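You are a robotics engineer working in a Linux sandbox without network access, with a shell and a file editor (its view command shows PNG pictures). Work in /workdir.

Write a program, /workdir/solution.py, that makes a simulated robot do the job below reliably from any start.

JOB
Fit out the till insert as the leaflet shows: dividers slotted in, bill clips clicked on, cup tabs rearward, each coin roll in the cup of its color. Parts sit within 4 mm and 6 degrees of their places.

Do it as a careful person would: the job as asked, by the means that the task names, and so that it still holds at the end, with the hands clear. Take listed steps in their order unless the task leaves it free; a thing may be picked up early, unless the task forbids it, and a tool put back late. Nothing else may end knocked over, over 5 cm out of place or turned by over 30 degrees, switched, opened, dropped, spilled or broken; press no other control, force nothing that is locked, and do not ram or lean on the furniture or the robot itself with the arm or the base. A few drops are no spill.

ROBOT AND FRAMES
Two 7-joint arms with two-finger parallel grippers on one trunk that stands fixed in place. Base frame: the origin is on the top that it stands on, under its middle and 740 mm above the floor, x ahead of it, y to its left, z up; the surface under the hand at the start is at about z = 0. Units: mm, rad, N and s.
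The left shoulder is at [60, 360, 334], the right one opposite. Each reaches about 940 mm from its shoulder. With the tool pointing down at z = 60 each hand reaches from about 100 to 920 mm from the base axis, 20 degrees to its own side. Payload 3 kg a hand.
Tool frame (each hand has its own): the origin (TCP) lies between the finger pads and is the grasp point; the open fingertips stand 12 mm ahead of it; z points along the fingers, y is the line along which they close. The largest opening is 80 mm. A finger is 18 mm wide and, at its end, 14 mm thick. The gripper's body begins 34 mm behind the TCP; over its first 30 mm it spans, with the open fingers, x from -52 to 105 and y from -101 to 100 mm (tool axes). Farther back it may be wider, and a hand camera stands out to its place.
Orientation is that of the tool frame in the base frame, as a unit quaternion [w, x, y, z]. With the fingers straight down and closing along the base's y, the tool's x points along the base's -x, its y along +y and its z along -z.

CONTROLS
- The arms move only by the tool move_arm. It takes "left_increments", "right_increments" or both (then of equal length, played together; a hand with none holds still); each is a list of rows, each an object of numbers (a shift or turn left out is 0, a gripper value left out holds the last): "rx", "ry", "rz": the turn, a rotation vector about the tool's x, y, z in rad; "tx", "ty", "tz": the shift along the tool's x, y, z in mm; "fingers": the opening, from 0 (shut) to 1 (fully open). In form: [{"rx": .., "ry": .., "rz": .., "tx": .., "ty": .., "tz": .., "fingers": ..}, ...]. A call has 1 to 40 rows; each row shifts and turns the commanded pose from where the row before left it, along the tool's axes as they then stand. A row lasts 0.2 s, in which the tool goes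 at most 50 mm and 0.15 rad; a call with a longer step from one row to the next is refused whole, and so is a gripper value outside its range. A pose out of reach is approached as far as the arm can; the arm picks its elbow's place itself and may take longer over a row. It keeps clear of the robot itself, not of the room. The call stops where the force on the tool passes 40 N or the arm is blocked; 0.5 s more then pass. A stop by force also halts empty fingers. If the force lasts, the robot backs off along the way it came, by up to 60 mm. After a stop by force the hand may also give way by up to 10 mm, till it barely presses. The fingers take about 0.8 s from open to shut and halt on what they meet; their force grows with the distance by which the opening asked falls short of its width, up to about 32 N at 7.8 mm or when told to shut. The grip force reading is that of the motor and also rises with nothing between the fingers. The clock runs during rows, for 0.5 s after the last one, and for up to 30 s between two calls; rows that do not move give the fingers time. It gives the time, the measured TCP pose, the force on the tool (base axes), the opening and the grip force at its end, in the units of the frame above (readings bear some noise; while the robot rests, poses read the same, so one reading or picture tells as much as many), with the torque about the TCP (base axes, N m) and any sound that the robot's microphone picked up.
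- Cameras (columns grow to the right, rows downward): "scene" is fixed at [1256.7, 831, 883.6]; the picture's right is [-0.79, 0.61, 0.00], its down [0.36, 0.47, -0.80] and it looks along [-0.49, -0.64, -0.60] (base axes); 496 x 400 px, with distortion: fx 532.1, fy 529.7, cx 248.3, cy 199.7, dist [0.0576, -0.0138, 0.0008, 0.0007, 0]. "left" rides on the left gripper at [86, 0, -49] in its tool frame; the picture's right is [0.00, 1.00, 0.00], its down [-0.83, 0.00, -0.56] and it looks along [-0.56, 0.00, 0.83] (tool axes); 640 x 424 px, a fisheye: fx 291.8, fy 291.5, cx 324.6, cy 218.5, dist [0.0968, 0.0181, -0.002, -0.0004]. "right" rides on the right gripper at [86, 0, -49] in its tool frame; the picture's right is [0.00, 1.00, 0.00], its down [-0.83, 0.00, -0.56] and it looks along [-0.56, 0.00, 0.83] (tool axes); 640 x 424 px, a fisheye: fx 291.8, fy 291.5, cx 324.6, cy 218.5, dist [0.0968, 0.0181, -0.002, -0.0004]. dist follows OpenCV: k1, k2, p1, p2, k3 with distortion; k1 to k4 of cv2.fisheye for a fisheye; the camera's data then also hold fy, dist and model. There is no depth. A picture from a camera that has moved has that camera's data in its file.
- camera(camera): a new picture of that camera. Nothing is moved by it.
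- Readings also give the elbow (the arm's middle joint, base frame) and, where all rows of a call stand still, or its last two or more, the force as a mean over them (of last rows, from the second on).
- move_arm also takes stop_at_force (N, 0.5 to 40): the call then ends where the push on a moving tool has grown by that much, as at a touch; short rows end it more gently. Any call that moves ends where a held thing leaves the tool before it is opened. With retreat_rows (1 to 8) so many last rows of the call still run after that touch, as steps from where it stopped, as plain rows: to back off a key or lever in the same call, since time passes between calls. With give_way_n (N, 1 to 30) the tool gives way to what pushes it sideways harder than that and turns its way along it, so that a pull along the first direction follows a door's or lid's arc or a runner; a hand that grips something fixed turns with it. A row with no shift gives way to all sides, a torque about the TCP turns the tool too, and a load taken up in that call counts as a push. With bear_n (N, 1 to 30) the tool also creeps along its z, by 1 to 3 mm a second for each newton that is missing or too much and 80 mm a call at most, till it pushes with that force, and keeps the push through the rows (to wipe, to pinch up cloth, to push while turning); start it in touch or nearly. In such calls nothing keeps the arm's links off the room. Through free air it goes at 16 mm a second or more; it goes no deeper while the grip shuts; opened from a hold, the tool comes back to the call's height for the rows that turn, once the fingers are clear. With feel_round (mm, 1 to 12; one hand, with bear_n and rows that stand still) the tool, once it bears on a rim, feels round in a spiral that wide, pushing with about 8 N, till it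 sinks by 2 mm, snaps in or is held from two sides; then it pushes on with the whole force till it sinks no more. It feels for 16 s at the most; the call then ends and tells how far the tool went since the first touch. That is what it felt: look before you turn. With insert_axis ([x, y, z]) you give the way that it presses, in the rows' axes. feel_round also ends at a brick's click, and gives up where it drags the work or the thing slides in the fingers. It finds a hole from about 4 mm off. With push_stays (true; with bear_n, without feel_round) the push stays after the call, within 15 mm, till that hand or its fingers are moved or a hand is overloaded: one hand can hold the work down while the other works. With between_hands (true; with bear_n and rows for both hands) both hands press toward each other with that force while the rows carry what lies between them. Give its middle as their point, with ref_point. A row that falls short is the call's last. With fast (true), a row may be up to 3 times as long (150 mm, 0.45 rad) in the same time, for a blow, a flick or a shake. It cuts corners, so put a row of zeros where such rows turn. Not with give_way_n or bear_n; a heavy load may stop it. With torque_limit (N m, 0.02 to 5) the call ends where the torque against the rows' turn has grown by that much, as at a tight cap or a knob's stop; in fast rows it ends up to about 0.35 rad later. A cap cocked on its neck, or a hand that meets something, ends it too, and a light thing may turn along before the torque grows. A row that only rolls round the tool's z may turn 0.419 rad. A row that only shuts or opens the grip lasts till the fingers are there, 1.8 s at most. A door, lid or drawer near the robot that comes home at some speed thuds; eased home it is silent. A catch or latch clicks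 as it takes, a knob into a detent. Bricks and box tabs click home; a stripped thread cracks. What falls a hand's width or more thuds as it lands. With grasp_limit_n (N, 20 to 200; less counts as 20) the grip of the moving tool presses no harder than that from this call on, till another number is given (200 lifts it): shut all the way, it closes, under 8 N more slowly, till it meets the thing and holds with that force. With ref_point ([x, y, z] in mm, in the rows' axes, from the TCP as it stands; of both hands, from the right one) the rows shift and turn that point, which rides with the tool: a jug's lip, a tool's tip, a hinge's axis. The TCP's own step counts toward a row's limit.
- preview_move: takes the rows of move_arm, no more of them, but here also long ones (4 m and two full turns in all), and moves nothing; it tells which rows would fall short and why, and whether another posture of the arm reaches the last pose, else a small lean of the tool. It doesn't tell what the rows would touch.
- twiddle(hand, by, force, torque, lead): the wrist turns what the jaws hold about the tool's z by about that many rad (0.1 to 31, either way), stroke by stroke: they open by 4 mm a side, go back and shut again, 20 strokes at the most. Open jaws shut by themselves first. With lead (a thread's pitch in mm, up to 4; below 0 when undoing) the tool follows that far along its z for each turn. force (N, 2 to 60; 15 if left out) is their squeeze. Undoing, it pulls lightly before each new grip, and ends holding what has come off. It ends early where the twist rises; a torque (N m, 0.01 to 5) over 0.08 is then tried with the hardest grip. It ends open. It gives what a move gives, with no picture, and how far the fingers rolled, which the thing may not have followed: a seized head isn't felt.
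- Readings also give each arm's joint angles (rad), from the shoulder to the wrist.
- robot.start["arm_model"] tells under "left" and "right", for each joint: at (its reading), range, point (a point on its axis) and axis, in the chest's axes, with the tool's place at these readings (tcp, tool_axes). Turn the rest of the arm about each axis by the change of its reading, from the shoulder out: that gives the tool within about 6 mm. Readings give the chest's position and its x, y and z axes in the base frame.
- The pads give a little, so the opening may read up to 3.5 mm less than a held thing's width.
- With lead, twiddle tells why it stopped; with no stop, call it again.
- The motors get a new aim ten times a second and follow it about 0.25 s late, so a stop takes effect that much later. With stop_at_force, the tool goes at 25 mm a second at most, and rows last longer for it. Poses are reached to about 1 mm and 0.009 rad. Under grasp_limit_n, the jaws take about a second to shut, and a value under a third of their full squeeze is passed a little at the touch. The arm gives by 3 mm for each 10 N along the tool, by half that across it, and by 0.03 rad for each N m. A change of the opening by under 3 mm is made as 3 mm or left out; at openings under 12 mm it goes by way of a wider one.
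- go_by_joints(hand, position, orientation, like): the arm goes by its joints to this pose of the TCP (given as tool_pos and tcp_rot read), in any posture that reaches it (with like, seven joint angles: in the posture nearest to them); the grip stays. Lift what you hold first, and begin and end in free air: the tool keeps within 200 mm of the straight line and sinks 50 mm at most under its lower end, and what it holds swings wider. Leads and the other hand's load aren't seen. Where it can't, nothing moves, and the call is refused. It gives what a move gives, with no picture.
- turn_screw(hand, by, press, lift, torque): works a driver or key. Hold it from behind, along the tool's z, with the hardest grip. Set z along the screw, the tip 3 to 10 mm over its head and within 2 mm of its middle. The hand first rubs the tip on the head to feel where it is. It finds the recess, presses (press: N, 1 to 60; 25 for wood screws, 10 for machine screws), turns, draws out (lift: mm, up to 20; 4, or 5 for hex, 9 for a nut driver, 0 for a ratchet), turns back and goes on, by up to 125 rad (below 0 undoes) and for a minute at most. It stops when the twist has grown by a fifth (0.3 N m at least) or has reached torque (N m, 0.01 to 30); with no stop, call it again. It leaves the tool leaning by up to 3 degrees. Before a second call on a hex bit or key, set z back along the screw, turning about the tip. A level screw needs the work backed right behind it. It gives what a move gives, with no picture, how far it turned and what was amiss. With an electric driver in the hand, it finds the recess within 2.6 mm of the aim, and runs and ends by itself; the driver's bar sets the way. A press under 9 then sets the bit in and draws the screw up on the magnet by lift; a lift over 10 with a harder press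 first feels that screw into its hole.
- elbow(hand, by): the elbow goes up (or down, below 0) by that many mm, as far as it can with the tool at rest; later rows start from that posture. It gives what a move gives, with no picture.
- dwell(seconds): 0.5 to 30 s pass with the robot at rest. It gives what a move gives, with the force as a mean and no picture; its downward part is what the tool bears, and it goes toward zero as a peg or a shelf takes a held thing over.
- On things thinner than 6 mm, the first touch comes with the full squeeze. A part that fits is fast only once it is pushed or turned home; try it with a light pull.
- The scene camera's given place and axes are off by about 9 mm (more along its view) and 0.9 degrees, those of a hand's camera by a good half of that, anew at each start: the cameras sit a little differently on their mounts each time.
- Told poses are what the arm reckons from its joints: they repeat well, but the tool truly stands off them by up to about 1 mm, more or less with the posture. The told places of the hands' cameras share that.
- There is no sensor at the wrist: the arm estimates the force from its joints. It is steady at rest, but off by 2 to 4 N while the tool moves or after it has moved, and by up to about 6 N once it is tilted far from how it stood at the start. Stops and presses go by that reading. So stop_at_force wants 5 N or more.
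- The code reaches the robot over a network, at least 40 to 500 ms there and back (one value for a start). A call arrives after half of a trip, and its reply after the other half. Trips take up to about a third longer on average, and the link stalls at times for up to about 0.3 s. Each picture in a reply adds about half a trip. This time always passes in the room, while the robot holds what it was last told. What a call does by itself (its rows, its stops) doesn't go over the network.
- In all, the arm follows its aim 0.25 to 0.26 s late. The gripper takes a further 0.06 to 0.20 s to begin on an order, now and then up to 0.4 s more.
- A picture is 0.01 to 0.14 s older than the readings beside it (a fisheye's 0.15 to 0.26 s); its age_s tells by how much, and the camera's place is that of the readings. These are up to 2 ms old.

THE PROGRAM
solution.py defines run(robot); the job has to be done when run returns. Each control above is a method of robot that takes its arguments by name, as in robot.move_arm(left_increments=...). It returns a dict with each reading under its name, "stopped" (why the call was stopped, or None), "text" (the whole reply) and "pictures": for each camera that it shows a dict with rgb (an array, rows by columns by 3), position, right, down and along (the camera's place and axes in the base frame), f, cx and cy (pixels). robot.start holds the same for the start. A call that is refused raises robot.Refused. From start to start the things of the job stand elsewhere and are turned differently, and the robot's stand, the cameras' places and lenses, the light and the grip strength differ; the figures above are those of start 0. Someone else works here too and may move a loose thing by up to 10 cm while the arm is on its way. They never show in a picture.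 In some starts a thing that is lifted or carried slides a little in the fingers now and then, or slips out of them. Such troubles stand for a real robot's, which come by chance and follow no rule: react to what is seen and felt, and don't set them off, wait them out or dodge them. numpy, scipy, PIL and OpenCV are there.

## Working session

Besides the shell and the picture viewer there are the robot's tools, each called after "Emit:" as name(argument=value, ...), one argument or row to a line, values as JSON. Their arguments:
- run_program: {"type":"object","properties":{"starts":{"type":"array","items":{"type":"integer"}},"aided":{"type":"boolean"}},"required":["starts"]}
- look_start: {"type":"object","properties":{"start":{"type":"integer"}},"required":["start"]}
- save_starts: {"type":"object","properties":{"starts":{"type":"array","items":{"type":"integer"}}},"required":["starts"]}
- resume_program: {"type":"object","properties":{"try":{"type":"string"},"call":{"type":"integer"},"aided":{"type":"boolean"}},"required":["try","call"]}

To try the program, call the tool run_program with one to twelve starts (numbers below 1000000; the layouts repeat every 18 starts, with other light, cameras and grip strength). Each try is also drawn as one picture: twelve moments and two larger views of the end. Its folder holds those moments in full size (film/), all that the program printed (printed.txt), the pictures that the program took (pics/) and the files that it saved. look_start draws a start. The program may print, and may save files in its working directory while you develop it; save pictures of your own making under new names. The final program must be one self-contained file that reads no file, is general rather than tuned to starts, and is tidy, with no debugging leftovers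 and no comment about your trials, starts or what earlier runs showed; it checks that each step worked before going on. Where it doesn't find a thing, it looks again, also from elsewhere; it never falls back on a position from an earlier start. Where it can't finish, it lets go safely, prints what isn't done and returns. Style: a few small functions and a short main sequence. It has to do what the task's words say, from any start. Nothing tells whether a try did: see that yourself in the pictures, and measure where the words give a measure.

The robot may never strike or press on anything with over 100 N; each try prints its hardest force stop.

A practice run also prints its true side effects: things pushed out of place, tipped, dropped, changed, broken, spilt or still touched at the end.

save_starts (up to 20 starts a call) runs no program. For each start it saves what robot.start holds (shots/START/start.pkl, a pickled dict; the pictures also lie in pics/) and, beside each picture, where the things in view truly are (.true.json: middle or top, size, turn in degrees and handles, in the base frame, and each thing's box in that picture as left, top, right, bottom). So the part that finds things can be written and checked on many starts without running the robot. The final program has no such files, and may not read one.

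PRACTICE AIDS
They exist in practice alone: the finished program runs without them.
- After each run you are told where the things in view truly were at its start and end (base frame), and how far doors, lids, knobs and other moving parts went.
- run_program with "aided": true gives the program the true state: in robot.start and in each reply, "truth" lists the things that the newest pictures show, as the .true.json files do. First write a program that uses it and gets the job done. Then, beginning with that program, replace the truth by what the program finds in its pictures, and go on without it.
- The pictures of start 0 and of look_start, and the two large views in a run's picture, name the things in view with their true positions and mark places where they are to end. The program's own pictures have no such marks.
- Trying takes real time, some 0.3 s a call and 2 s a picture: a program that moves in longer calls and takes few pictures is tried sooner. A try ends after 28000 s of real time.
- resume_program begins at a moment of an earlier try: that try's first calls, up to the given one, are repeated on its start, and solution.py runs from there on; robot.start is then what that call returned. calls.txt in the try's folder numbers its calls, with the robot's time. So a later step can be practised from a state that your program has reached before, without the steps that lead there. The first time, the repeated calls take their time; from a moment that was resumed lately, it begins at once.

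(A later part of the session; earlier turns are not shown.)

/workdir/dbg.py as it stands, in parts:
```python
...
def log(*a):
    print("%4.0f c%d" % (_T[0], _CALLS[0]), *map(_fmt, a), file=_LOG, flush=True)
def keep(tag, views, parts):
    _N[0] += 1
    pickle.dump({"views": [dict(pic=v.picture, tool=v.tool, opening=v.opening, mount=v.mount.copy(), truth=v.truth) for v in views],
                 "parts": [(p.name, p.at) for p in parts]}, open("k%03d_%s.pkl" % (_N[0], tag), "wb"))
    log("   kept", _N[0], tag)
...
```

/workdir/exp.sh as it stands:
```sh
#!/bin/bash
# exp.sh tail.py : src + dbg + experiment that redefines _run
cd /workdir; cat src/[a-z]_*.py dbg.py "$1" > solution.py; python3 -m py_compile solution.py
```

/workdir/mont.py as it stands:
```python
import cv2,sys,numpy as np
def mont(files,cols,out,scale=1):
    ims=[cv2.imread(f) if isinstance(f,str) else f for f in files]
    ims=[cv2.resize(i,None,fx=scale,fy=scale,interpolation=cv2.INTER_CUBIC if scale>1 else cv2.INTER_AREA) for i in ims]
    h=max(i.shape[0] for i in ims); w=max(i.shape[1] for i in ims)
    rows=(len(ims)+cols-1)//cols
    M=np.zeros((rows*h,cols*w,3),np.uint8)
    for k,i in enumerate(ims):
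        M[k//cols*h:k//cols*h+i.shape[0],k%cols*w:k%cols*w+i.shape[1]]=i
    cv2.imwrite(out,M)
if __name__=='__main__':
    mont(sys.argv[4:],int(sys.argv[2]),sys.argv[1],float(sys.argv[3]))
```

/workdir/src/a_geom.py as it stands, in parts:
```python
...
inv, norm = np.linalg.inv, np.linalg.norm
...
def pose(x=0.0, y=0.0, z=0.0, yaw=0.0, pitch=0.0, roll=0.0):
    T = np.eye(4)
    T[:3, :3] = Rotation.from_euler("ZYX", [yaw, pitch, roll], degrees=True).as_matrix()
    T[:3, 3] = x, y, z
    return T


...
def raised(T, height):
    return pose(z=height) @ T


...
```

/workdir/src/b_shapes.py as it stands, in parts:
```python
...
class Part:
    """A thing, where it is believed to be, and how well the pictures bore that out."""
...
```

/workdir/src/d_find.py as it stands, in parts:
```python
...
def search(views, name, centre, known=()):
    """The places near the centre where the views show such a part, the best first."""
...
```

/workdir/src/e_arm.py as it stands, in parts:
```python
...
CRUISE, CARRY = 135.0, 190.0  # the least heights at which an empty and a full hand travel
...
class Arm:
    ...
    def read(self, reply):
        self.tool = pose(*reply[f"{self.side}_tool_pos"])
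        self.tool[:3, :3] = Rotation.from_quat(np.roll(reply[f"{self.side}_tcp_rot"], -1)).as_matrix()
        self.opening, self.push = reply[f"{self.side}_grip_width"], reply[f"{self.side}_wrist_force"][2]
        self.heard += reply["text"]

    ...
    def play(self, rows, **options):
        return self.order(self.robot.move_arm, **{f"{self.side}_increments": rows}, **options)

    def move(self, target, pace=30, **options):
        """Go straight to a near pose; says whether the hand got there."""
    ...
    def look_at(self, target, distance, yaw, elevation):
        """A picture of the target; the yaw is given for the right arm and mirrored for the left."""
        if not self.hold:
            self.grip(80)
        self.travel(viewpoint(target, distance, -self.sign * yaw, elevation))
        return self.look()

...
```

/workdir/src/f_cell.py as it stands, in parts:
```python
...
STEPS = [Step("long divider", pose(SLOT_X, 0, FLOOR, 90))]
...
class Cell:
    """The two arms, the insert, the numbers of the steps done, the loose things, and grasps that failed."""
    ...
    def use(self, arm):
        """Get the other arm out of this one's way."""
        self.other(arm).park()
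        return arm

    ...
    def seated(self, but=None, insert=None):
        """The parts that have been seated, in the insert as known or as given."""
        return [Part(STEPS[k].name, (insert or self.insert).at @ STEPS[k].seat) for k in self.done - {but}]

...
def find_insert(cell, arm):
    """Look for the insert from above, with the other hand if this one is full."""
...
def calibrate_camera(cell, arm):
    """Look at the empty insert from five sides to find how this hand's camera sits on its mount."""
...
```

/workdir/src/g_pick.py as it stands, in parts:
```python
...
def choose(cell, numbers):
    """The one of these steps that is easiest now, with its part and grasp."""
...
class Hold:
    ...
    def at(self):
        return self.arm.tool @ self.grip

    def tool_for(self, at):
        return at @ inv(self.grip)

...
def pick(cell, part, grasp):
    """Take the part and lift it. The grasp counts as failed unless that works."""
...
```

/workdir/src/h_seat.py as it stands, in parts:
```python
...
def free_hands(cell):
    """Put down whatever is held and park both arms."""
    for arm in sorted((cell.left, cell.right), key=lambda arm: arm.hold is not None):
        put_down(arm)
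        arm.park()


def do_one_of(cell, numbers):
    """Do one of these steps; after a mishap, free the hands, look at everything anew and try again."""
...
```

View /workdir/runs/037_start1022/film.png

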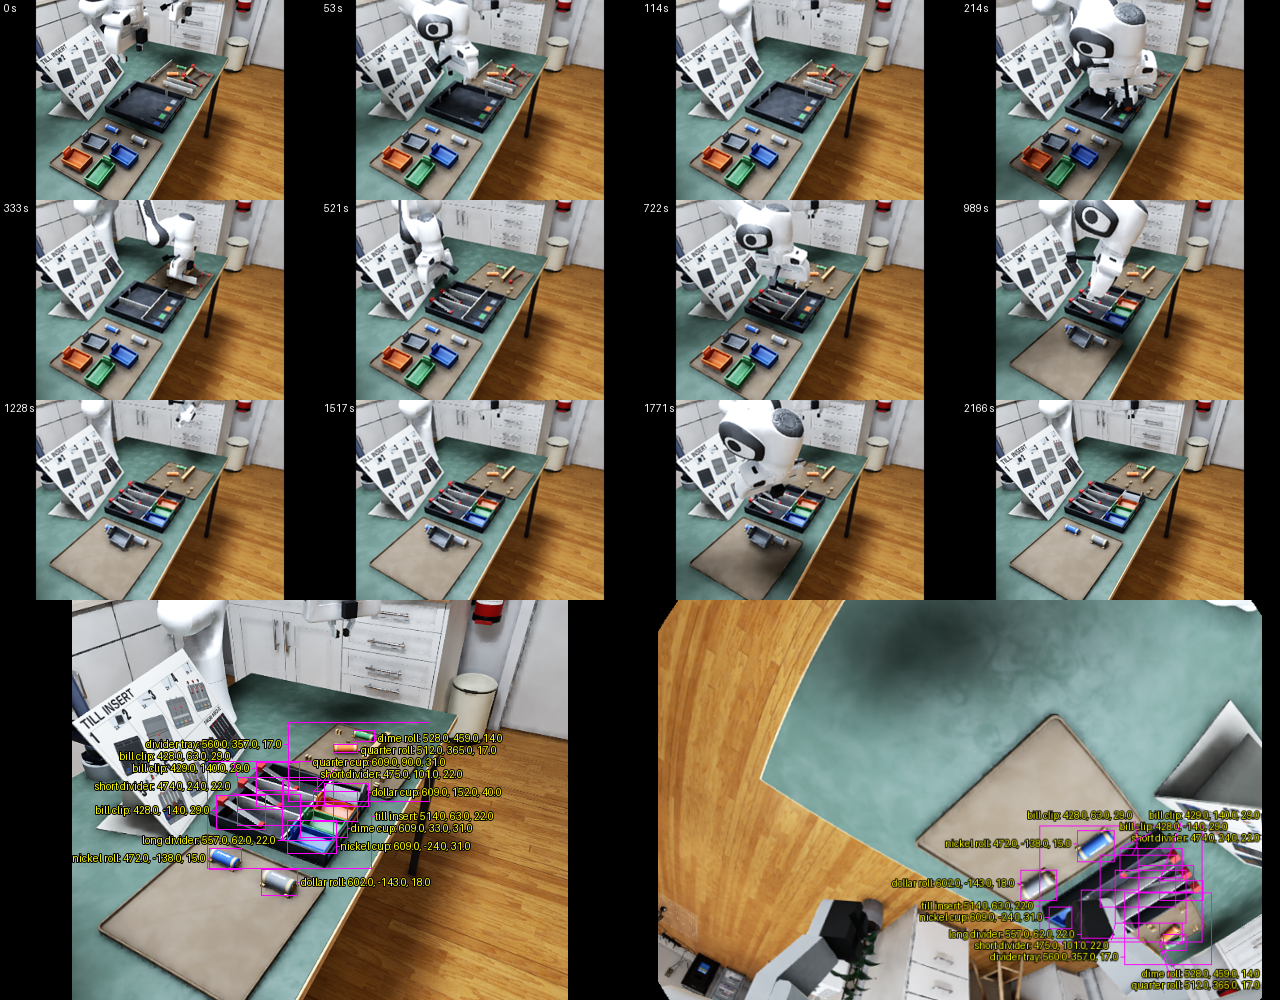

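```bash
cd /workdir; P=runs/037_start1022/pics; python3 - <<'E'
import cv2,numpy as np
from mont import mont
P='runs/037_start1022/pics/'
ims=[]
for n in (500,505,539,543,546,592,670,675,741,818,972,977):
    im=cv2.imread(P+f'{n:03d}_right.png'); im=(255*(im/255)**.7).astype(np.uint8); cv2.putText(im,str(n),(5,25),0,.8,(0,255,255),2); ims.append(im)
mont(ims,3,'v/a.png')
E
```

```text
(no output)
```

View /workdir/v/a.png

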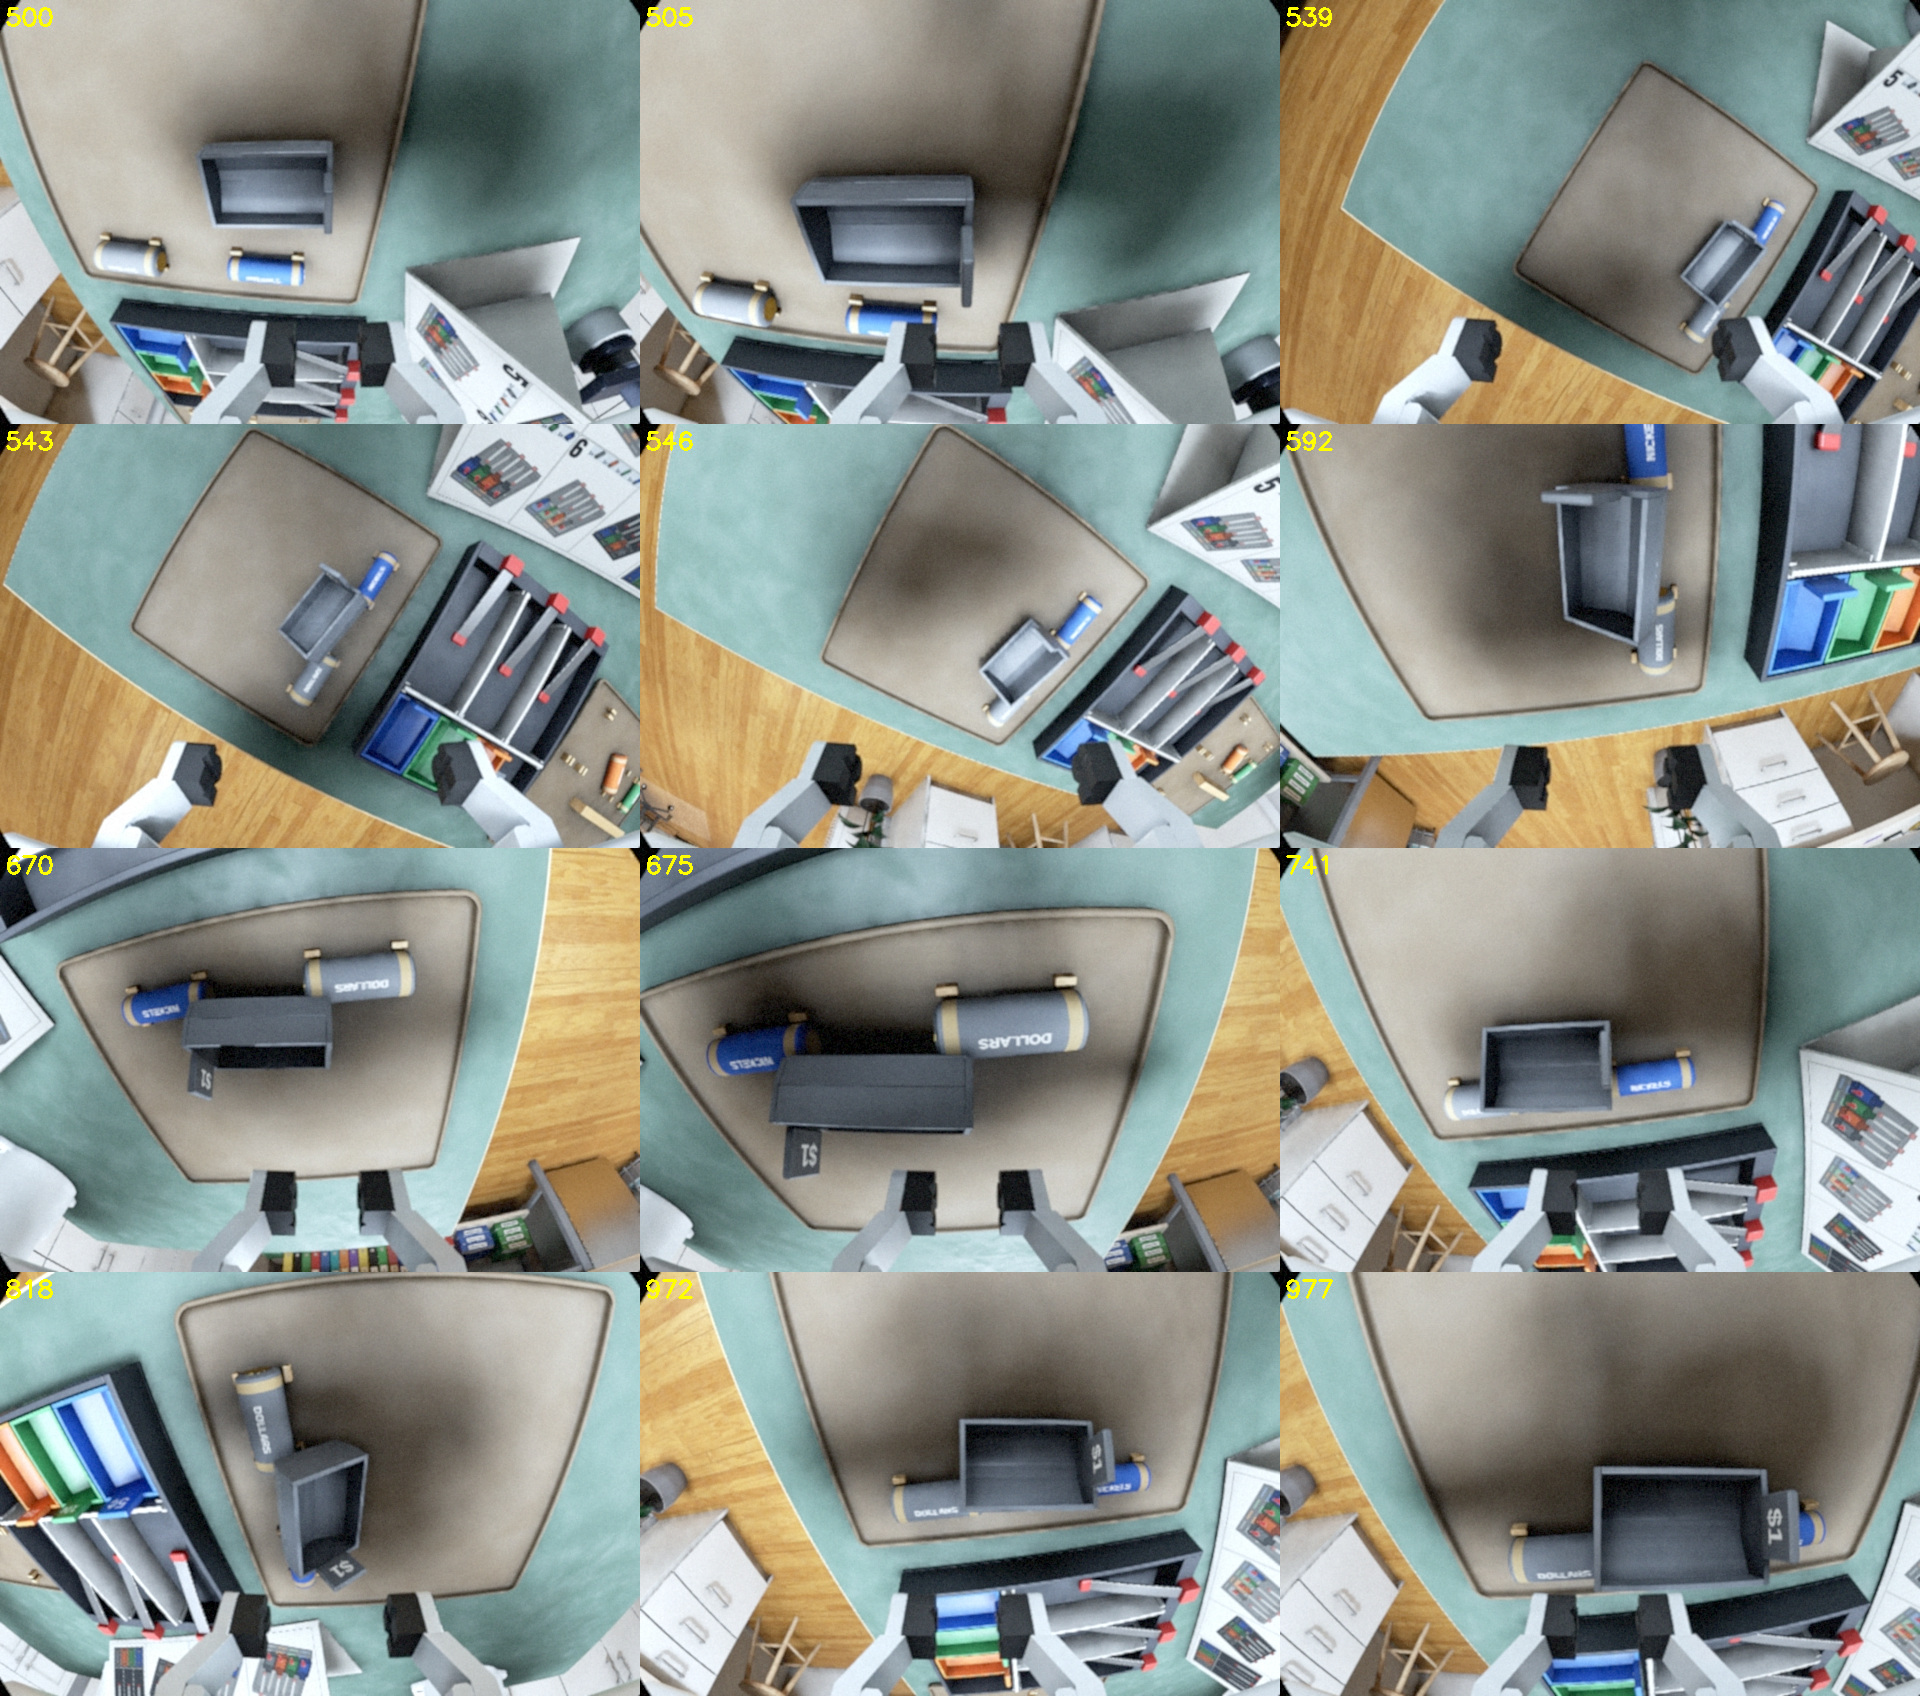

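```bash
cd /workdir; python3 - <<'E'
L=[l.split() for l in open('runs/037_start1022/calls.txt')]
import glob,re
pics=sorted(int(re.findall(r'(\d+)_\w+.png',f)[0]) for f in glob.glob('runs/037_start1022/pics/*.png') if '/000' not in f)
cams=[i for i,l in enumerate(L) if l[-1]=='camera']
print(len(pics),len(cams))
i=cams[pics.index(500)]
for l in L[i-4:i+24]: print(*l)
E
cat x3.py; grep -h TROUBLE runs/02[458]*/log.txt runs/03[014]*/log.txt | sed -E 's/.*TROUBLE//' | sort | uniq -c | sort -rn
```

```text
238 238
448 908.1 s camera
449 910.2 s move_arm
450 912.6 s go_by_joints
451 914.0 s dwell
452 914.6 s camera
453 918.7 s move_arm
454 919.9 s move_arm
455 921.9 s move_arm
456 923.4 s dwell
457 923.8 s camera
458 925.8 s move_arm
459 926.9 s move_arm
460 928.1 s move_arm
461 930.6 s move_arm
462 932.2 s move_arm
463 934.0 s move_arm
464 935.5 s move_arm
465 937.5 s go_by_joints
466 938.9 s move_arm
467 940.7 s move_arm
468 942.9 s go_by_joints
469 944.6 s move_arm
470 947.8 s go_by_joints
471 949.3 s dwell
472 949.8 s camera
473 954.9 s go_by_joints
474 956.6 s dwell
475 957.0 s camera


# ---- practice only: deliberate drops, to try the recovery
PLAN = {(526, -28): [("clip", 1, "hover")], (509, 51): [("clip", 2, "over")], (524, -50): [("clip", 1, "up")],
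        (516, 65): [("roll", 1, "over")], (512, 48): [("roll", 2, "bills")], (507, 50): [("cup", 1, "lift"), ("cup", 3, "hover")],
        (508, 43): [("divider", 2, "lift")], (506, 54): [("roll", 3, "mid")]}
_seat_part, _count, _plan = seat_part, collections.Counter(), []
def seat_part(cell, hold, seat):
    arm, kind = hold.arm, hold.part.kind; _count[kind] += 1
    for k, n, where in _plan:
        if (k, n) == (kind, _count[kind]):
            goal = hold.tool_for(cell.insert.at @ seat); top = raised(goal, CARRY - goal[2, 3]); up = raised(arm.aim, CARRY - arm.aim[2, 3])
            mid = up.copy(); mid[:3, 3] = (up[:3, 3] + top[:3, 3]) / 2
            cell.use(arm).travel({"hover": raised(goal, 25 if kind == "clip" else 60), "over": top, "up": up, "lift": arm.aim, "bills": pose(-90) @ top, "mid": mid}[where]) if where != "lift" else 0
            log("DROP", kind, where); arm.grip(arm.opening + 8); arm.robot.dwell(seconds=1); arm.grip(0); hold.check()
    return _seat_part(cell, hold, seat)
_run0 = _run
def _run(robot):
    c = [t for t in robot.start["truth"] if t["name"] == "till insert"][0]["centre"]
    _plan[:] = PLAN[round(c[0]), round(c[1])]
    _run0(robot)
     11  the right hand did not get where it should
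      5  the green roll is not in the hand
      4  the clip is not where it was
      4  the clip is not in the hand
      3  the orange roll is not where it was
      3  the grey roll is not where it was
      3  the blue roll is not in the hand
      3  something is in the way of the grey roll
      2  the orange cup is not where it was
      2  the left hand did not get where it should
      2  the blue cup is not where it was
      1  the long divider has slipped in the hand
      1  the grey roll is not in the hand
      1  the grey cup is not where it was
      1  the clip has slipped in the hand
      1  the blue roll has slipped in the hand
      1  the blue cup is not in the hand
```

```bash
cd /workdir; python3 - <<'E'
import glob,re
n=0
for d in sorted(glob.glob('runs/0[123]*_*')):
    try: L=open(d+'/log.txt').read().split('\n')
    except: continue
    if d[5:8] in ('032','035'): continue
    n+=1
    for i,l in enumerate(L):
        if re.search(r'left the|leaves|slipped out|no longer|thud',l):
            held=next((x for x in reversed(L[:i]) if 'closed' in x),'')
            after=[re.sub(r'.*truth ','',x) for x in L[i:i+40] if 'truth' in x][:2]
            print(d[5:],l.split()[0],' '.join(held.split()[3:5]),'|',re.sub(r'\s+',' ',l)[14:110],'|',after)
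print(n)
E
```

```text
022_start21 926 green roll | ove_arm stopped in row 4 (left hand): the held thing left the tool; the commanded pose is now th | []
022_start21 1063 orange roll | ove_arm stopped in row 4 (left hand): the held thing left the tool; the commanded pose is now th | ['quarter roll [415.0, 220.0, 17.0] 172.00 35']
023_start30 388 clip 19.10 | ove_arm stopped in row 4 (left hand): the held thing left the tool; the commanded pose is now th | ['bill clip [609.0, 216.0, 27.0] 91.00 0', 'bill clip [438.0, -129.0, 49.0] 90.00 4']
023_start33 739 blue roll | ove_arm stopped in row 4 (right hand): the held thing left the tool; the commanded pose is now t | ['nickel roll [603.0, -37.0, 89.0] 90.00 7', 'nickel roll [605.0, -39.0, 19.0] 90.00 5']
024_start38 356 clip 19.20 | ove_arm stopped in row 4 (left hand): the held thing left the tool; the commanded pose is now th | ['bill clip [626.0, 337.0, 27.0] 90.00 0']
025_start49 914 blue roll | ove_arm stopped in row 4 (right hand): the held thing left the tool; the commanded pose is now t | ['nickel roll [523.0, -222.0, 15.0] -89.00 43']
028_start49 854 green roll | ove_arm stopped in row 4 (left hand): the held thing left the tool; the commanded pose is now th | ['dime roll [485.0, 332.0, 13.0] 91.00 0', 'dime roll [618.0, -79.0, 86.0] -90.00 2']
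028_start49 1052 grey roll | ove_arm stopped in row 17 (right hand): the held thing left the tool; the commanded pose is now  | ['dollar cup [619.0, 36.0, 31.0] 90.00 0', 'dollar roll [615.0, 36.0, 22.0] -89.00 158']
028_start53 1247 green roll | ove_arm stopped in row 5 (left hand): the held thing left the tool; the commanded pose is now th | ['dime roll [523.0, 447.0, 14.0] -91.00 173', 'divider tray [551.0, 347.0, 17.0] 89.00 0']
028_start53 1393 green roll | ove_arm stopped in row 4 (left hand): the held thing left the tool; the commanded pose is now th | ['dime roll [502.0, 448.0, 13.0] -88.00 156', 'dollar roll [602.0, 129.0, 91.0] 90.00 1']
028_start57 428 clip 19.30 | ove_arm stopped in row 1 (left hand): the held thing left the tool; the commanded pose is now th | ['bill clip [539.0, 229.0, 27.0] 98.00 2', 'bill clip [421.0, -128.0, 53.0] 86.00 2']
030_start49 809 blue roll | ove_arm stopped in row 3 (right hand): the held thing left the tool; the commanded pose is now t | ['nickel roll [524.0, -217.0, 15.0] -90.00 15', 'nickel roll [617.0, -137.0, 89.0] -91.00 24']
030_start59 767 clip 19.40 | ove_arm None heard: thud | ['bill clip [545.0, 545.0, 9.0] 2.00 17', 'bill clip [418.0, 125.0, 53.0] 92.00 2']
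030_start61 397 clip 19.50 | ove_arm stopped in row 4 (left hand): the held thing left the tool; the commanded pose is now th | ['bill clip [592.0, 232.0, 27.0] 88.00 0', 'bill clip [425.0, -122.0, 53.0] 89.00 1']
031_start69 674 blue roll | ove_arm stopped in row 4 (right hand): the held thing left the tool; the commanded pose is now t | ['nickel roll [493.0, -143.0, 15.0] 88.00 32']
031_start69 783 blue roll | ove_arm stopped in row 5 (right hand): the held thing left the tool; the commanded pose is now t | ['nickel roll [493.0, -143.0, 15.0] 88.00 32', 'nickel roll [606.0, -37.0, 89.0] -90.00 32']
031_start69 1003 grey roll | ove_arm stopped in row 4 (right hand): the held thing left the tool; the commanded pose is now t | ['dollar cup [604.0, 137.0, 31.0] 90.00 0', 'dollar roll [603.0, 137.0, 22.0] -91.00 158']
80
```

```bash
cd /workdir; cat > x5.py <<'E'

def _run(robot):
    cell = Cell(robot)
    find_insert(cell, cell.left)
    for arm in (cell.left, cell.right): calibrate_camera(cell, arm)
    rng = np.random.default_rng(int(abs(cell.insert.at[1, 3]) * 1000))
    do_one_of(cell, {0})
    cups = {6, 7, 8, 9}
    for _ in range(rng.integers(0, 2)): do_one_of(cell, cups - cell.done)
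    for n in range(6):
        try:
            cell.loose = [p for p in cell.loose if p.score > .6 or p.name == "tray"]
            k, part, grasp = choose(cell, cups - cell.done)
            hold = pick(cell, part, grasp); arm = hold.arm
            goal = hold.tool_for(cell.insert.at @ STEPS[k].seat); top = raised(goal, CARRY - goal[2, 3]); up = raised(arm.aim, CARRY - arm.aim[2, 3])
            arm.move(up); way = top[:3, 3] - up[:3, 3]; share = rng.uniform(0.1, 0.95)
            if norm(way) < 150: way = np.array([-60, -250, 0.]) 
            way_t = up[:3, :3].T @ way; count = int(norm(way) / 40) + 1
            rows = [dict(zip(("tx", "ty", "tz"), (way_t / count).tolist())) for _ in range(count)]
            rows[max(0, int(share * count) - 1)]["fingers"] = 0.1
            arm.play(rows); arm.aim = arm.tool; arm.robot.dwell(seconds=2); arm.hold = None
            log("DROP", part.name, share)
            free_hands(cell); find_insert(cell, cell.right)
            t = [t for t in _TRUTH["last"] if t["name"] == {"blue": "nickel", "green": "dime", "orange": "quarter", "grey": "dollar"}[part.name.split()[0]] + " cup"]
            print(part.name, "%.1f" % share, *[(x["centre"], x["yaw"], x["tilt"]) for x in t])
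            for y in (-290, 0):
                centre = cell.insert.at[:3, 3] + (30 if y else 0, y, 0)
                views = [cell.use(cell.right).look_at(centre + (20, aside, 0), 340, 0, el) for aside, el in ((-80, 85), (80, 85), (0, 62))]
                keep("drop", views, [Part(part.name, pose(*centre)), cell.insert] + cell.seated())
                if t and t[0]["centre"][1] < centre[1] + 150: break
            for p in search(views, part.name, centre, cell.seated())[:1]: cell.loose.append(p); log("found", p.score, p.at)
        except Trouble as t:
            print("T", t); free_hands(cell)
            if "sight" in str(t): break
    free_hands(cell); _TRUTH.pop("last")
E
./exp.sh x5.py
```

```text
(no output)
```

Emit:
run_program(
  starts=[54,56,58,60,63,65,68,71],
  aided=true,
)

```text
start 54: the program ran to its end; ended at 535 s after 324 calls; force stops 0; side effects: none; picture: runs/038_start54/film.png
truly, at the start (base frame, mm): till insert middle [524.0, -50.0, 22.0], turned 90.0 degrees; long divider middle [416.0, 249.0, 22.0], turned 85.0 degrees; short divider middle [563.0, 123.0, 22.0], turned 175.0 degrees; short divider middle [567.0, 163.0, 22.0], turned 175.0 degrees; nickel cup middle [600.0, -327.0, 31.0], turned 89.0 degrees; nickel roll middle [471.0, -244.0, 15.0], turned 93.0 degrees; dime cup middle [605.0, -415.0, 31.0], turned 92.0 degrees; dime roll middle [502.0, 342.0, 13.0], turned 85.0 degrees; quarter cup middle [475.0, -421.0, 31.0], turned 95.0 degrees; quarter roll middle [497.0, 282.0, 16.0], turned 85.0 degrees; dollar cup middle [471.0, -333.0, 31.0], turned 98.0 degrees; dollar roll middle [601.0, -238.0, 18.0], turned 93.0 degrees; bill clip middle [607.0, 217.0, 27.0], turned 85.0 degrees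; bill clip middle [612.0, 275.0, 27.0], turned 85.0 degrees; bill clip middle [600.0, 381.0, 12.0], turned -70.0 degrees; coin cup tray middle [536.0, -333.0, 6.0], turned 93.0 degrees
truly, at the end (base frame, mm): till insert middle [525.0, -49.0, 22.0], turned 90.0 degrees; long divider middle [566.0, -49.0, 22.0], turned 90.0 degrees; short divider middle [563.0, 123.0, 22.0], turned 175.0 degrees; short divider middle [567.0, 163.0, 22.0], turned 175.0 degrees; nickel cup middle [620.0, -136.0, 31.0], turned 90.0 degrees; nickel roll middle [471.0, -244.0, 15.0], turned 93.0 degrees; dime cup middle [611.0, -283.0, 39.0], turned 93.0 degrees; dime roll middle [502.0, 342.0, 13.0], turned 85.0 degrees; quarter cup middle [530.0, -400.0, 31.0], turned 94.0 degrees; quarter roll middle [497.0, 282.0, 16.0], turned 85.0 degrees; dollar cup middle [634.0, 8.0, 28.0], turned 82.0 degrees; dollar roll middle [601.0, -238.0, 18.0], turned 93.0 degrees; bill clip middle [607.0, 217.0, 27.0], turned 85.0 degrees; bill clip middle [612.0, 275.0, 27.0], turned 85.0 degrees; bill clip middle [600.0, 381.0, 12.0], turned -70.0 degrees; coin cup tray middle [536.0, -333.0, 6.0], turned 93.0 degrees
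green cup 0.3 ([607.0, -347.0, 31.0], 93.0, 0)
green cup 0.2 ([607.0, -333.0, 31.0], 93.0, 0)
green cup 0.4 ([611.0, -283.0, 39.0], 93.0, 26)
T the orange cup is not where it was
grey cup 0.4 ([526.0, -203.0, 37.0], 94.0, 11)
grey cup 0.8 ([634.0, 8.0, 28.0], 82.0, 158)

start 56: the program ran to its end; ended at 559 s after 309 calls; force stops 0; side effects: none; picture: runs/038_start56/film.png
truly, at the start (base frame, mm): till insert middle [543.0, 69.0, 22.0], turned 90.0 degrees; long divider middle [447.0, 350.0, 22.0], turned 90.0 degrees; short divider middle [605.0, 239.0, 22.0], turned -180.0 degrees; short divider middle [605.0, 279.0, 22.0], turned -180.0 degrees; nickel cup middle [578.0, -213.0, 31.0], turned 104.0 degrees; nickel roll middle [470.0, -148.0, 15.0], turned 90.0 degrees; dime cup middle [582.0, -311.0, 31.0], turned 66.0 degrees; dime roll middle [524.0, 451.0, 13.0], turned 90.0 degrees; quarter cup middle [465.0, -325.0, 31.0], turned 92.0 degrees; quarter roll middle [521.0, 342.0, 16.0], turned 130.0 degrees; dollar cup middle [465.0, -237.0, 31.0], turned 95.0 degrees; dollar roll middle [600.0, -148.0, 18.0], turned 90.0 degrees; bill clip middle [640.0, 337.0, 27.0], turned 90.0 degrees; bill clip middle [640.0, 395.0, 27.0], turned 90.0 degrees; bill clip middle [639.0, 453.0, 27.0], turned 90.0 degrees; divider tray middle [564.0, 351.0, 17.0], turned 90.0 degrees
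truly, at the end (base frame, mm): till insert middle [543.0, 69.0, 22.0], turned 90.0 degrees; long divider middle [585.0, 70.0, 22.0], turned 90.0 degrees; short divider middle [606.0, 239.0, 22.0], turned -180.0 degrees; short divider middle [606.0, 279.0, 22.0], turned -180.0 degrees; nickel cup middle [638.0, -17.0, 31.0], turned 90.0 degrees; nickel roll middle [470.0, -148.0, 15.0], turned 90.0 degrees; dime cup middle [590.0, -165.0, 25.0], turned -158.0 degrees; dime roll middle [525.0, 451.0, 13.0], turned 90.0 degrees; quarter cup middle [637.0, 77.0, 48.0], turned -90.0 degrees; quarter roll middle [521.0, 342.0, 17.0], turned 130.0 degrees; dollar cup middle [581.0, -86.0, 36.0], turned 90.0 degrees; dollar roll middle [600.0, -148.0, 18.0], turned 90.0 degrees; bill clip middle [641.0, 337.0, 27.0], turned 90.0 degrees; bill clip middle [640.0, 395.0, 27.0], turned 90.0 degrees; bill clip middle [640.0, 453.0, 27.0], turned 90.0 degrees; divider tray middle [565.0, 351.0, 17.0], turned 90.0 degrees
green cup 0.1 ([583.0, -300.0, 31.0], 66.0, 0)
green cup 0.9 ([590.0, -165.0, 25.0], -158.0, 157)
orange cup 0.9 ([637.0, 77.0, 48.0], -90.0, 21)
T the right hand did not get where it should
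grey cup 0.5 ([581.0, -86.0, 36.0], 90.0, 51)
T no green cup, orange cup, grey cup is in sight

start 58: the program ran to its end; ended at 406 s after 234 calls; force stops 0; side effects: none; picture: runs/038_start58/film.png
truly, at the start (base frame, mm): till insert middle [504.0, 50.0, 22.0], turned 91.0 degrees; long divider middle [413.0, 340.0, 22.0], turned 90.0 degrees; short divider middle [570.0, 228.0, 22.0], turned 180.0 degrees; short divider middle [570.0, 268.0, 22.0], turned 180.0 degrees; nickel cup middle [609.0, -239.0, 31.0], turned 82.0 degrees; nickel roll middle [489.0, -143.0, 15.0], turned 86.0 degrees; dime cup middle [603.0, -327.0, 31.0], turned 85.0 degrees; dime roll middle [490.0, 440.0, 13.0], turned 90.0 degrees; quarter cup middle [473.0, -319.0, 31.0], turned 88.0 degrees; quarter roll middle [482.0, 353.0, 16.0], turned -169.0 degrees; dollar cup middle [479.0, -231.0, 31.0], turned 91.0 degrees; dollar roll middle [619.0, -151.0, 18.0], turned 86.0 degrees; bill clip middle [606.0, 325.0, 27.0], turned 90.0 degrees; bill clip middle [606.0, 383.0, 27.0], turned 90.0 degrees; bill clip middle [639.0, 544.0, 10.0], turned 17.0 degrees; divider tray middle [530.0, 340.0, 17.0], turned 90.0 degrees
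truly, at the end (base frame, mm): till insert middle [504.0, 52.0, 22.0], turned 91.0 degrees; long divider middle [546.0, 53.0, 22.0], turned 91.0 degrees; short divider middle [570.0, 228.0, 22.0], turned 180.0 degrees; short divider middle [570.0, 268.0, 22.0], turned 180.0 degrees; nickel cup middle [601.0, -33.0, 31.0], turned 91.0 degrees; nickel roll middle [489.0, -143.0, 15.0], turned 86.0 degrees; dime cup middle [593.0, -143.0, 30.0], turned -60.0 degrees; dime roll middle [490.0, 440.0, 13.0], turned 90.0 degrees; quarter cup middle [596.0, 38.0, 49.0], turned 118.0 degrees; quarter roll middle [482.0, 353.0, 17.0], turned -169.0 degrees; dollar cup middle [479.0, -231.0, 31.0], turned 91.0 degrees; dollar roll middle [619.0, -151.0, 18.0], turned 86.0 degrees; bill clip middle [605.0, 325.0, 27.0], turned 90.0 degrees; bill clip middle [606.0, 383.0, 27.0], turned 90.0 degrees; bill clip middle [639.0, 544.0, 10.0], turned 17.0 degrees; divider tray middle [530.0, 340.0, 17.0], turned 90.0 degrees
green cup 0.3 ([602.0, -265.0, 31.0], 86.0, 0)
green cup 0.8 ([593.0, -143.0, 30.0], -60.0, 157)
T the insert is not in sight

start 60: the program ran to its end; ended at 380 s after 200 calls; force stops 0; side effects: none; picture: runs/038_start60/film.png
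truly, at the start (base frame, mm): till insert middle [470.0, 14.0, 22.0], turned 93.0 degrees; long divider middle [359.0, 298.0, 22.0], turned 90.0 degrees; short divider middle [518.0, 187.0, 22.0], turned -180.0 degrees; short divider middle [518.0, 227.0, 22.0], turned -180.0 degrees; nickel cup middle [578.0, -282.0, 31.0], turned -68.0 degrees; nickel roll middle [447.0, -199.0, 15.0], turned 88.0 degrees; dime cup middle [567.0, -380.0, 31.0], turned 87.0 degrees; dime roll middle [436.0, 399.0, 13.0], turned 90.0 degrees; quarter cup middle [437.0, -376.0, 31.0], turned 90.0 degrees; quarter roll middle [437.0, 339.0, 16.0], turned 90.0 degrees; dollar cup middle [448.0, -274.0, 31.0], turned -14.0 degrees; dollar roll middle [564.0, -199.0, 18.0], turned -83.0 degrees; bill clip middle [447.0, 284.0, 14.0], turned -156.0 degrees; bill clip middle [560.0, 292.0, 14.0], turned 104.0 degrees; bill clip middle [630.0, 410.0, 18.0], turned -171.0 degrees; divider tray middle [477.0, 299.0, 17.0], turned 90.0 degrees
truly, at the end (base frame, mm): till insert middle [470.0, 15.0, 22.0], turned 93.0 degrees; long divider middle [512.0, 16.0, 22.0], turned 93.0 degrees; short divider middle [518.0, 187.0, 22.0], turned -180.0 degrees; short divider middle [517.0, 227.0, 22.0], turned -180.0 degrees; nickel cup middle [536.0, -179.0, 38.0], turned -4.0 degrees; nickel roll middle [447.0, -199.0, 15.0], turned 88.0 degrees; dime cup middle [564.0, -252.0, 31.0], turned 114.0 degrees; dime roll middle [436.0, 399.0, 13.0], turned 90.0 degrees; quarter cup middle [570.0, -42.0, 19.0], turned -5.0 degrees; quarter roll middle [437.0, 339.0, 17.0], turned 90.0 degrees; dollar cup middle [448.0, -274.0, 31.0], turned -14.0 degrees; dollar roll middle [564.0, -199.0, 18.0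], turned -83.0 degrees; bill clip middle [447.0, 284.0, 14.0], turned -156.0 degrees; bill clip middle [560.0, 292.0, 14.0], turned 104.0 degrees; bill clip middle [630.0, 410.0, 18.0], turned -171.0 degrees; divider tray middle [477.0, 299.0, 17.0], turned 90.0 degrees
green cup 0.4 ([547.0, -233.0, 45.0], 97.0, 35)
blue cup 0.9 ([536.0, -179.0, 38.0], -4.0, 84)
T the insert is not in sight

start 63: the program ran to its end; ended at 426 s after 242 calls; force stops 0; side effects: none; picture: runs/038_start63/film.png
truly, at the start (base frame, mm): till insert middle [512.0, 54.0, 22.0], turned 89.0 degrees; long divider middle [412.0, 377.0, 22.0], turned 81.0 degrees; short divider middle [551.0, 242.0, 22.0], turned 171.0 degrees; short divider middle [557.0, 282.0, 22.0], turned 171.0 degrees; nickel cup middle [599.0, -235.0, 31.0], turned 86.0 degrees; nickel roll middle [474.0, -146.0, 15.0], turned 90.0 degrees; dime cup middle [598.0, -323.0, 31.0], turned 89.0 degrees; dime roll middle [504.0, 464.0, 13.0], turned 81.0 degrees; quarter cup middle [468.0, -323.0, 31.0], turned 92.0 degrees; quarter roll middle [495.0, 405.0, 16.0], turned 81.0 degrees; dollar cup middle [471.0, -247.0, 31.0], turned 93.0 degrees; dollar roll middle [604.0, -146.0, 18.0], turned 90.0 degrees; bill clip middle [509.0, 324.0, 14.0], turned 138.0 degrees; bill clip middle [609.0, 390.0, 27.0], turned 81.0 degrees; bill clip middle [679.0, 487.0, 17.0], turned -112.0 degrees; coin cup tray middle [534.0, -238.0, 6.0], turned 90.0 degrees
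truly, at the end (base frame, mm): till insert middle [512.0, 54.0, 22.0], turned 89.0 degrees; long divider middle [554.0, 53.0, 22.0], turned 89.0 degrees; short divider middle [551.0, 242.0, 22.0], turned 171.0 degrees; short divider middle [557.0, 282.0, 22.0], turned 171.0 degrees; nickel cup middle [606.0, -36.0, 31.0], turned 89.0 degrees; nickel roll middle [474.0, -146.0, 15.0], turned 90.0 degrees; dime cup middle [603.0, -93.0, 52.0], turned 143.0 degrees; dime roll middle [504.0, 464.0, 13.0], turned 81.0 degrees; quarter cup middle [439.0, -333.0, 31.0], turned 93.0 degrees; quarter roll middle [495.0, 405.0, 16.0], turned 81.0 degrees; dollar cup middle [651.0, 36.0, 39.0], turned 81.0 degrees; dollar roll middle [604.0, -146.0, 18.0], turned 90.0 degrees; bill clip middle [509.0, 324.0, 14.0], turned 138.0 degrees; bill clip middle [609.0, 390.0, 27.0], turned 81.0 degrees; bill clip middle [679.0, 487.0, 17.0], turned -112.0 degrees; divider tray middle [528.0, 359.0, 17.0], turned 81.0 degrees
green cup 0.9 ([603.0, -93.0, 52.0], 143.0, 34)
T the orange cup is not where it was
grey cup 0.9 ([651.0, 36.0, 39.0], 81.0, 180)
T the orange cup is not where it was
T the orange cup is not where it was
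T the orange cup is not where it was

start 65: the program ran to its end; ended at 531 s after 294 calls; force stops 0; side effects: none; picture: runs/038_start65/film.png
truly, at the start (base frame, mm): till insert middle [509.0, 51.0, 22.0], turned 91.0 degrees; long divider middle [428.0, 363.0, 22.0], turned 87.0 degrees; short divider middle [581.0, 245.0, 22.0], turned 177.0 degrees; short divider middle [582.0, 285.0, 22.0], turned 177.0 degrees; nickel cup middle [603.0, -239.0, 31.0], turned 84.0 degrees; nickel roll middle [482.0, -145.0, 15.0], turned 88.0 degrees; dime cup middle [600.0, -327.0, 31.0], turned 87.0 degrees; dime roll middle [510.0, 460.0, 13.0], turned 87.0 degrees; quarter cup middle [438.0, -324.0, 31.0], turned -11.0 degrees; quarter roll middle [507.0, 400.0, 16.0], turned 87.0 degrees; dollar cup middle [473.0, -234.0, 31.0], turned 93.0 degrees; dollar roll middle [612.0, -151.0, 18.0], turned 88.0 degrees; bill clip middle [620.0, 340.0, 27.0], turned 87.0 degrees; bill clip middle [623.0, 398.0, 27.0], turned 87.0 degrees; bill clip middle [631.0, 460.0, 16.0], turned 71.0 degrees; divider tray middle [546.0, 358.0, 17.0], turned 87.0 degrees
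truly, at the end (base frame, mm): till insert middle [509.0, 52.0, 22.0], turned 92.0 degrees; long divider middle [551.0, 52.0, 22.0], turned 92.0 degrees; short divider middle [581.0, 245.0, 22.0], turned 177.0 degrees; short divider middle [583.0, 285.0, 22.0], turned 177.0 degrees; nickel cup middle [604.0, -186.0, 40.0], turned 88.0 degrees; nickel roll middle [482.0, -145.0, 15.0], turned 88.0 degrees; dime cup middle [603.0, -96.0, 40.0], turned 88.0 degrees; dime roll middle [510.0, 460.0, 13.0], turned 87.0 degrees; quarter cup middle [509.0, -4.0, 34.0], turned 4.0 degrees; quarter roll middle [508.0, 400.0, 16.0], turned 87.0 degrees; dollar cup middle [587.0, 23.0, 53.0], turned 23.0 degrees; dollar roll middle [612.0, -151.0, 18.0], turned 88.0 degrees; bill clip middle [621.0, 340.0, 27.0], turned 87.0 degrees; bill clip middle [623.0, 398.0, 27.0], turned 87.0 degrees; bill clip middle [631.0, 460.0, 16.0], turned 71.0 degrees; divider tray middle [546.0, 358.0, 17.0], turned 87.0 degrees
blue cup 0.5 ([604.0, -186.0, 40.0], 88.0, 41)
green cup 0.3 ([601.0, -256.0, 31.0], 87.0, 0)
green cup 0.8 ([603.0, -96.0, 40.0], 88.0, 58)
orange cup 0.9 ([519.0, -4.0, 39.0], 4.0, 58)
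grey cup 0.9 ([587.0, 23.0, 53.0], 23.0, 88)
T no blue cup, green cup, orange cup, grey cup is in sight

start 68: the program ran to its end; ended at 490 s after 232 calls; force stops 0; side effects: none; picture: runs/038_start68/film.png
truly, at the start (base frame, mm): till insert middle [516.0, 65.0, 22.0], turned 89.0 degrees; long divider middle [443.0, 366.0, 22.0], turned 86.0 degrees; short divider middle [593.0, 243.0, 22.0], turned 176.0 degrees; short divider middle [595.0, 283.0, 22.0], turned 176.0 degrees; nickel cup middle [593.0, -232.0, 31.0], turned 84.0 degrees; nickel roll middle [472.0, -138.0, 15.0], turned 88.0 degrees; dime cup middle [563.0, -321.0, 31.0], turned 0.0 degrees; dime roll middle [528.0, 460.0, 13.0], turned 86.0 degrees; quarter cup middle [459.0, -314.0, 31.0], turned 90.0 degrees; quarter roll middle [512.0, 365.0, 16.0], turned -65.0 degrees; dollar cup middle [463.0, -227.0, 31.0], turned 93.0 degrees; dollar roll middle [602.0, -143.0, 18.0], turned 88.0 degrees; bill clip middle [634.0, 338.0, 27.0], turned 87.0 degrees; bill clip middle [642.0, 386.0, 14.0], turned -88.0 degrees; bill clip middle [643.0, 453.0, 27.0], turned 86.0 degrees; divider tray middle [560.0, 358.0, 17.0], turned 86.0 degrees
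truly, at the end (base frame, mm): till insert middle [516.0, 65.0, 22.0], turned 89.0 degrees; long divider middle [558.0, 64.0, 22.0], turned 89.0 degrees; short divider middle [593.0, 243.0, 22.0], turned 176.0 degrees; short divider middle [595.0, 283.0, 22.0], turned 176.0 degrees; nickel cup middle [601.0, -86.0, 30.0], turned 88.0 degrees; nickel roll middle [472.0, -138.0, 15.0], turned 88.0 degrees; dime cup middle [540.0, -161.0, 31.0], turned 11.0 degrees; dime roll middle [528.0, 460.0, 13.0], turned 86.0 degrees; quarter cup middle [561.0, -6.0, 67.0], turned 87.0 degrees; quarter roll middle [512.0, 365.0, 16.0], turned -65.0 degrees; dollar cup middle [463.0, -227.0, 31.0], turned 93.0 degrees; dollar roll middle [602.0, -143.0, 18.0], turned 88.0 degrees; bill clip middle [634.0, 338.0, 27.0], turned 87.0 degrees; bill clip middle [642.0, 386.0, 14.0], turned -88.0 degrees; bill clip middle [643.0, 453.0, 27.0], turned 86.0 degrees; divider tray middle [560.0, 358.0, 17.0], turned 86.0 degrees
blue cup 0.9 ([601.0, -86.0, 30.0], 88.0, 79)
green cup 0.7 ([534.0, -157.0, 40.0], 3.0, 35)
orange cup 0.6 ([514.0, -84.0, 37.0], 89.0, 16)
T the insert is not in sight

start 71: the program ran to its end; ended at 586 s after 305 calls; force stops 0; side effects: none; picture: runs/038_start71/film.png
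truly, at the start (base frame, mm): till insert middle [508.0, 43.0, 22.0], turned 90.0 degrees; long divider middle [443.0, 348.0, 22.0], turned 89.0 degrees; short divider middle [598.0, 232.0, 22.0], turned 179.0 degrees; short divider middle [598.0, 272.0, 22.0], turned 179.0 degrees; nickel cup middle [595.0, -237.0, 31.0], turned 86.0 degrees; nickel roll middle [470.0, -148.0, 15.0], turned 90.0 degrees; dime cup middle [595.0, -325.0, 31.0], turned 89.0 degrees; dime roll middle [522.0, 446.0, 13.0], turned 89.0 degrees; quarter cup middle [465.0, -325.0, 31.0], turned 92.0 degrees; quarter roll middle [521.0, 386.0, 16.0], turned 89.0 degrees; dollar cup middle [468.0, -223.0, 31.0], turned 14.0 degrees; dollar roll middle [600.0, -148.0, 18.0], turned 90.0 degrees; bill clip middle [573.0, 336.0, 14.0], turned -99.0 degrees; bill clip middle [636.0, 386.0, 27.0], turned 89.0 degrees; bill clip middle [658.0, 427.0, 14.0], turned 25.0 degrees; divider tray middle [560.0, 345.0, 17.0], turned 89.0 degrees
truly, at the end (base frame, mm): till insert middle [508.0, 45.0, 22.0], turned 90.0 degrees; long divider middle [550.0, 45.0, 22.0], turned 90.0 degrees; short divider middle [598.0, 232.0, 22.0], turned 179.0 degrees; short divider middle [598.0, 272.0, 22.0], turned 179.0 degrees; nickel cup middle [602.0, -149.0, 19.0], turned -75.0 degrees; nickel roll middle [470.0, -148.0, 15.0], turned 90.0 degrees; dime cup middle [701.0, -192.0, 35.0], turned 76.0 degrees; dime roll middle [522.0, 446.0, 13.0], turned 89.0 degrees; quarter cup middle [465.0, -325.0, 31.0], turned 92.0 degrees; quarter roll middle [521.0, 386.0, 16.0], turned 89.0 degrees; dollar cup middle [468.0, -223.0, 31.0], turned 14.0 degrees; dollar roll middle [600.0, -148.0, 18.0], turned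 90.0 degrees; bill clip middle [573.0, 336.0, 14.0], turned -99.0 degrees; bill clip middle [636.0, 386.0, 27.0], turned 89.0 degrees; bill clip middle [658.0, 427.0, 14.0], turned 25.0 degrees; divider tray middle [560.0, 345.0, 17.0], turned 89.0 degrees
blue cup 0.3 ([593.0, -233.0, 31.0], 86.0, 0)
blue cup 0.1 ([592.0, -230.0, 31.0], 87.0, 0)
blue cup 0.2 ([595.0, -211.0, 31.0], 88.0, 0)
blue cup 0.9 ([602.0, -149.0, 19.0], -77.0, 163)
green cup 0.1 ([594.0, -281.0, 31.0], 90.0, 0)
green cup 0.4 ([701.0, -192.0, 35.0], 76.0, 10)
```

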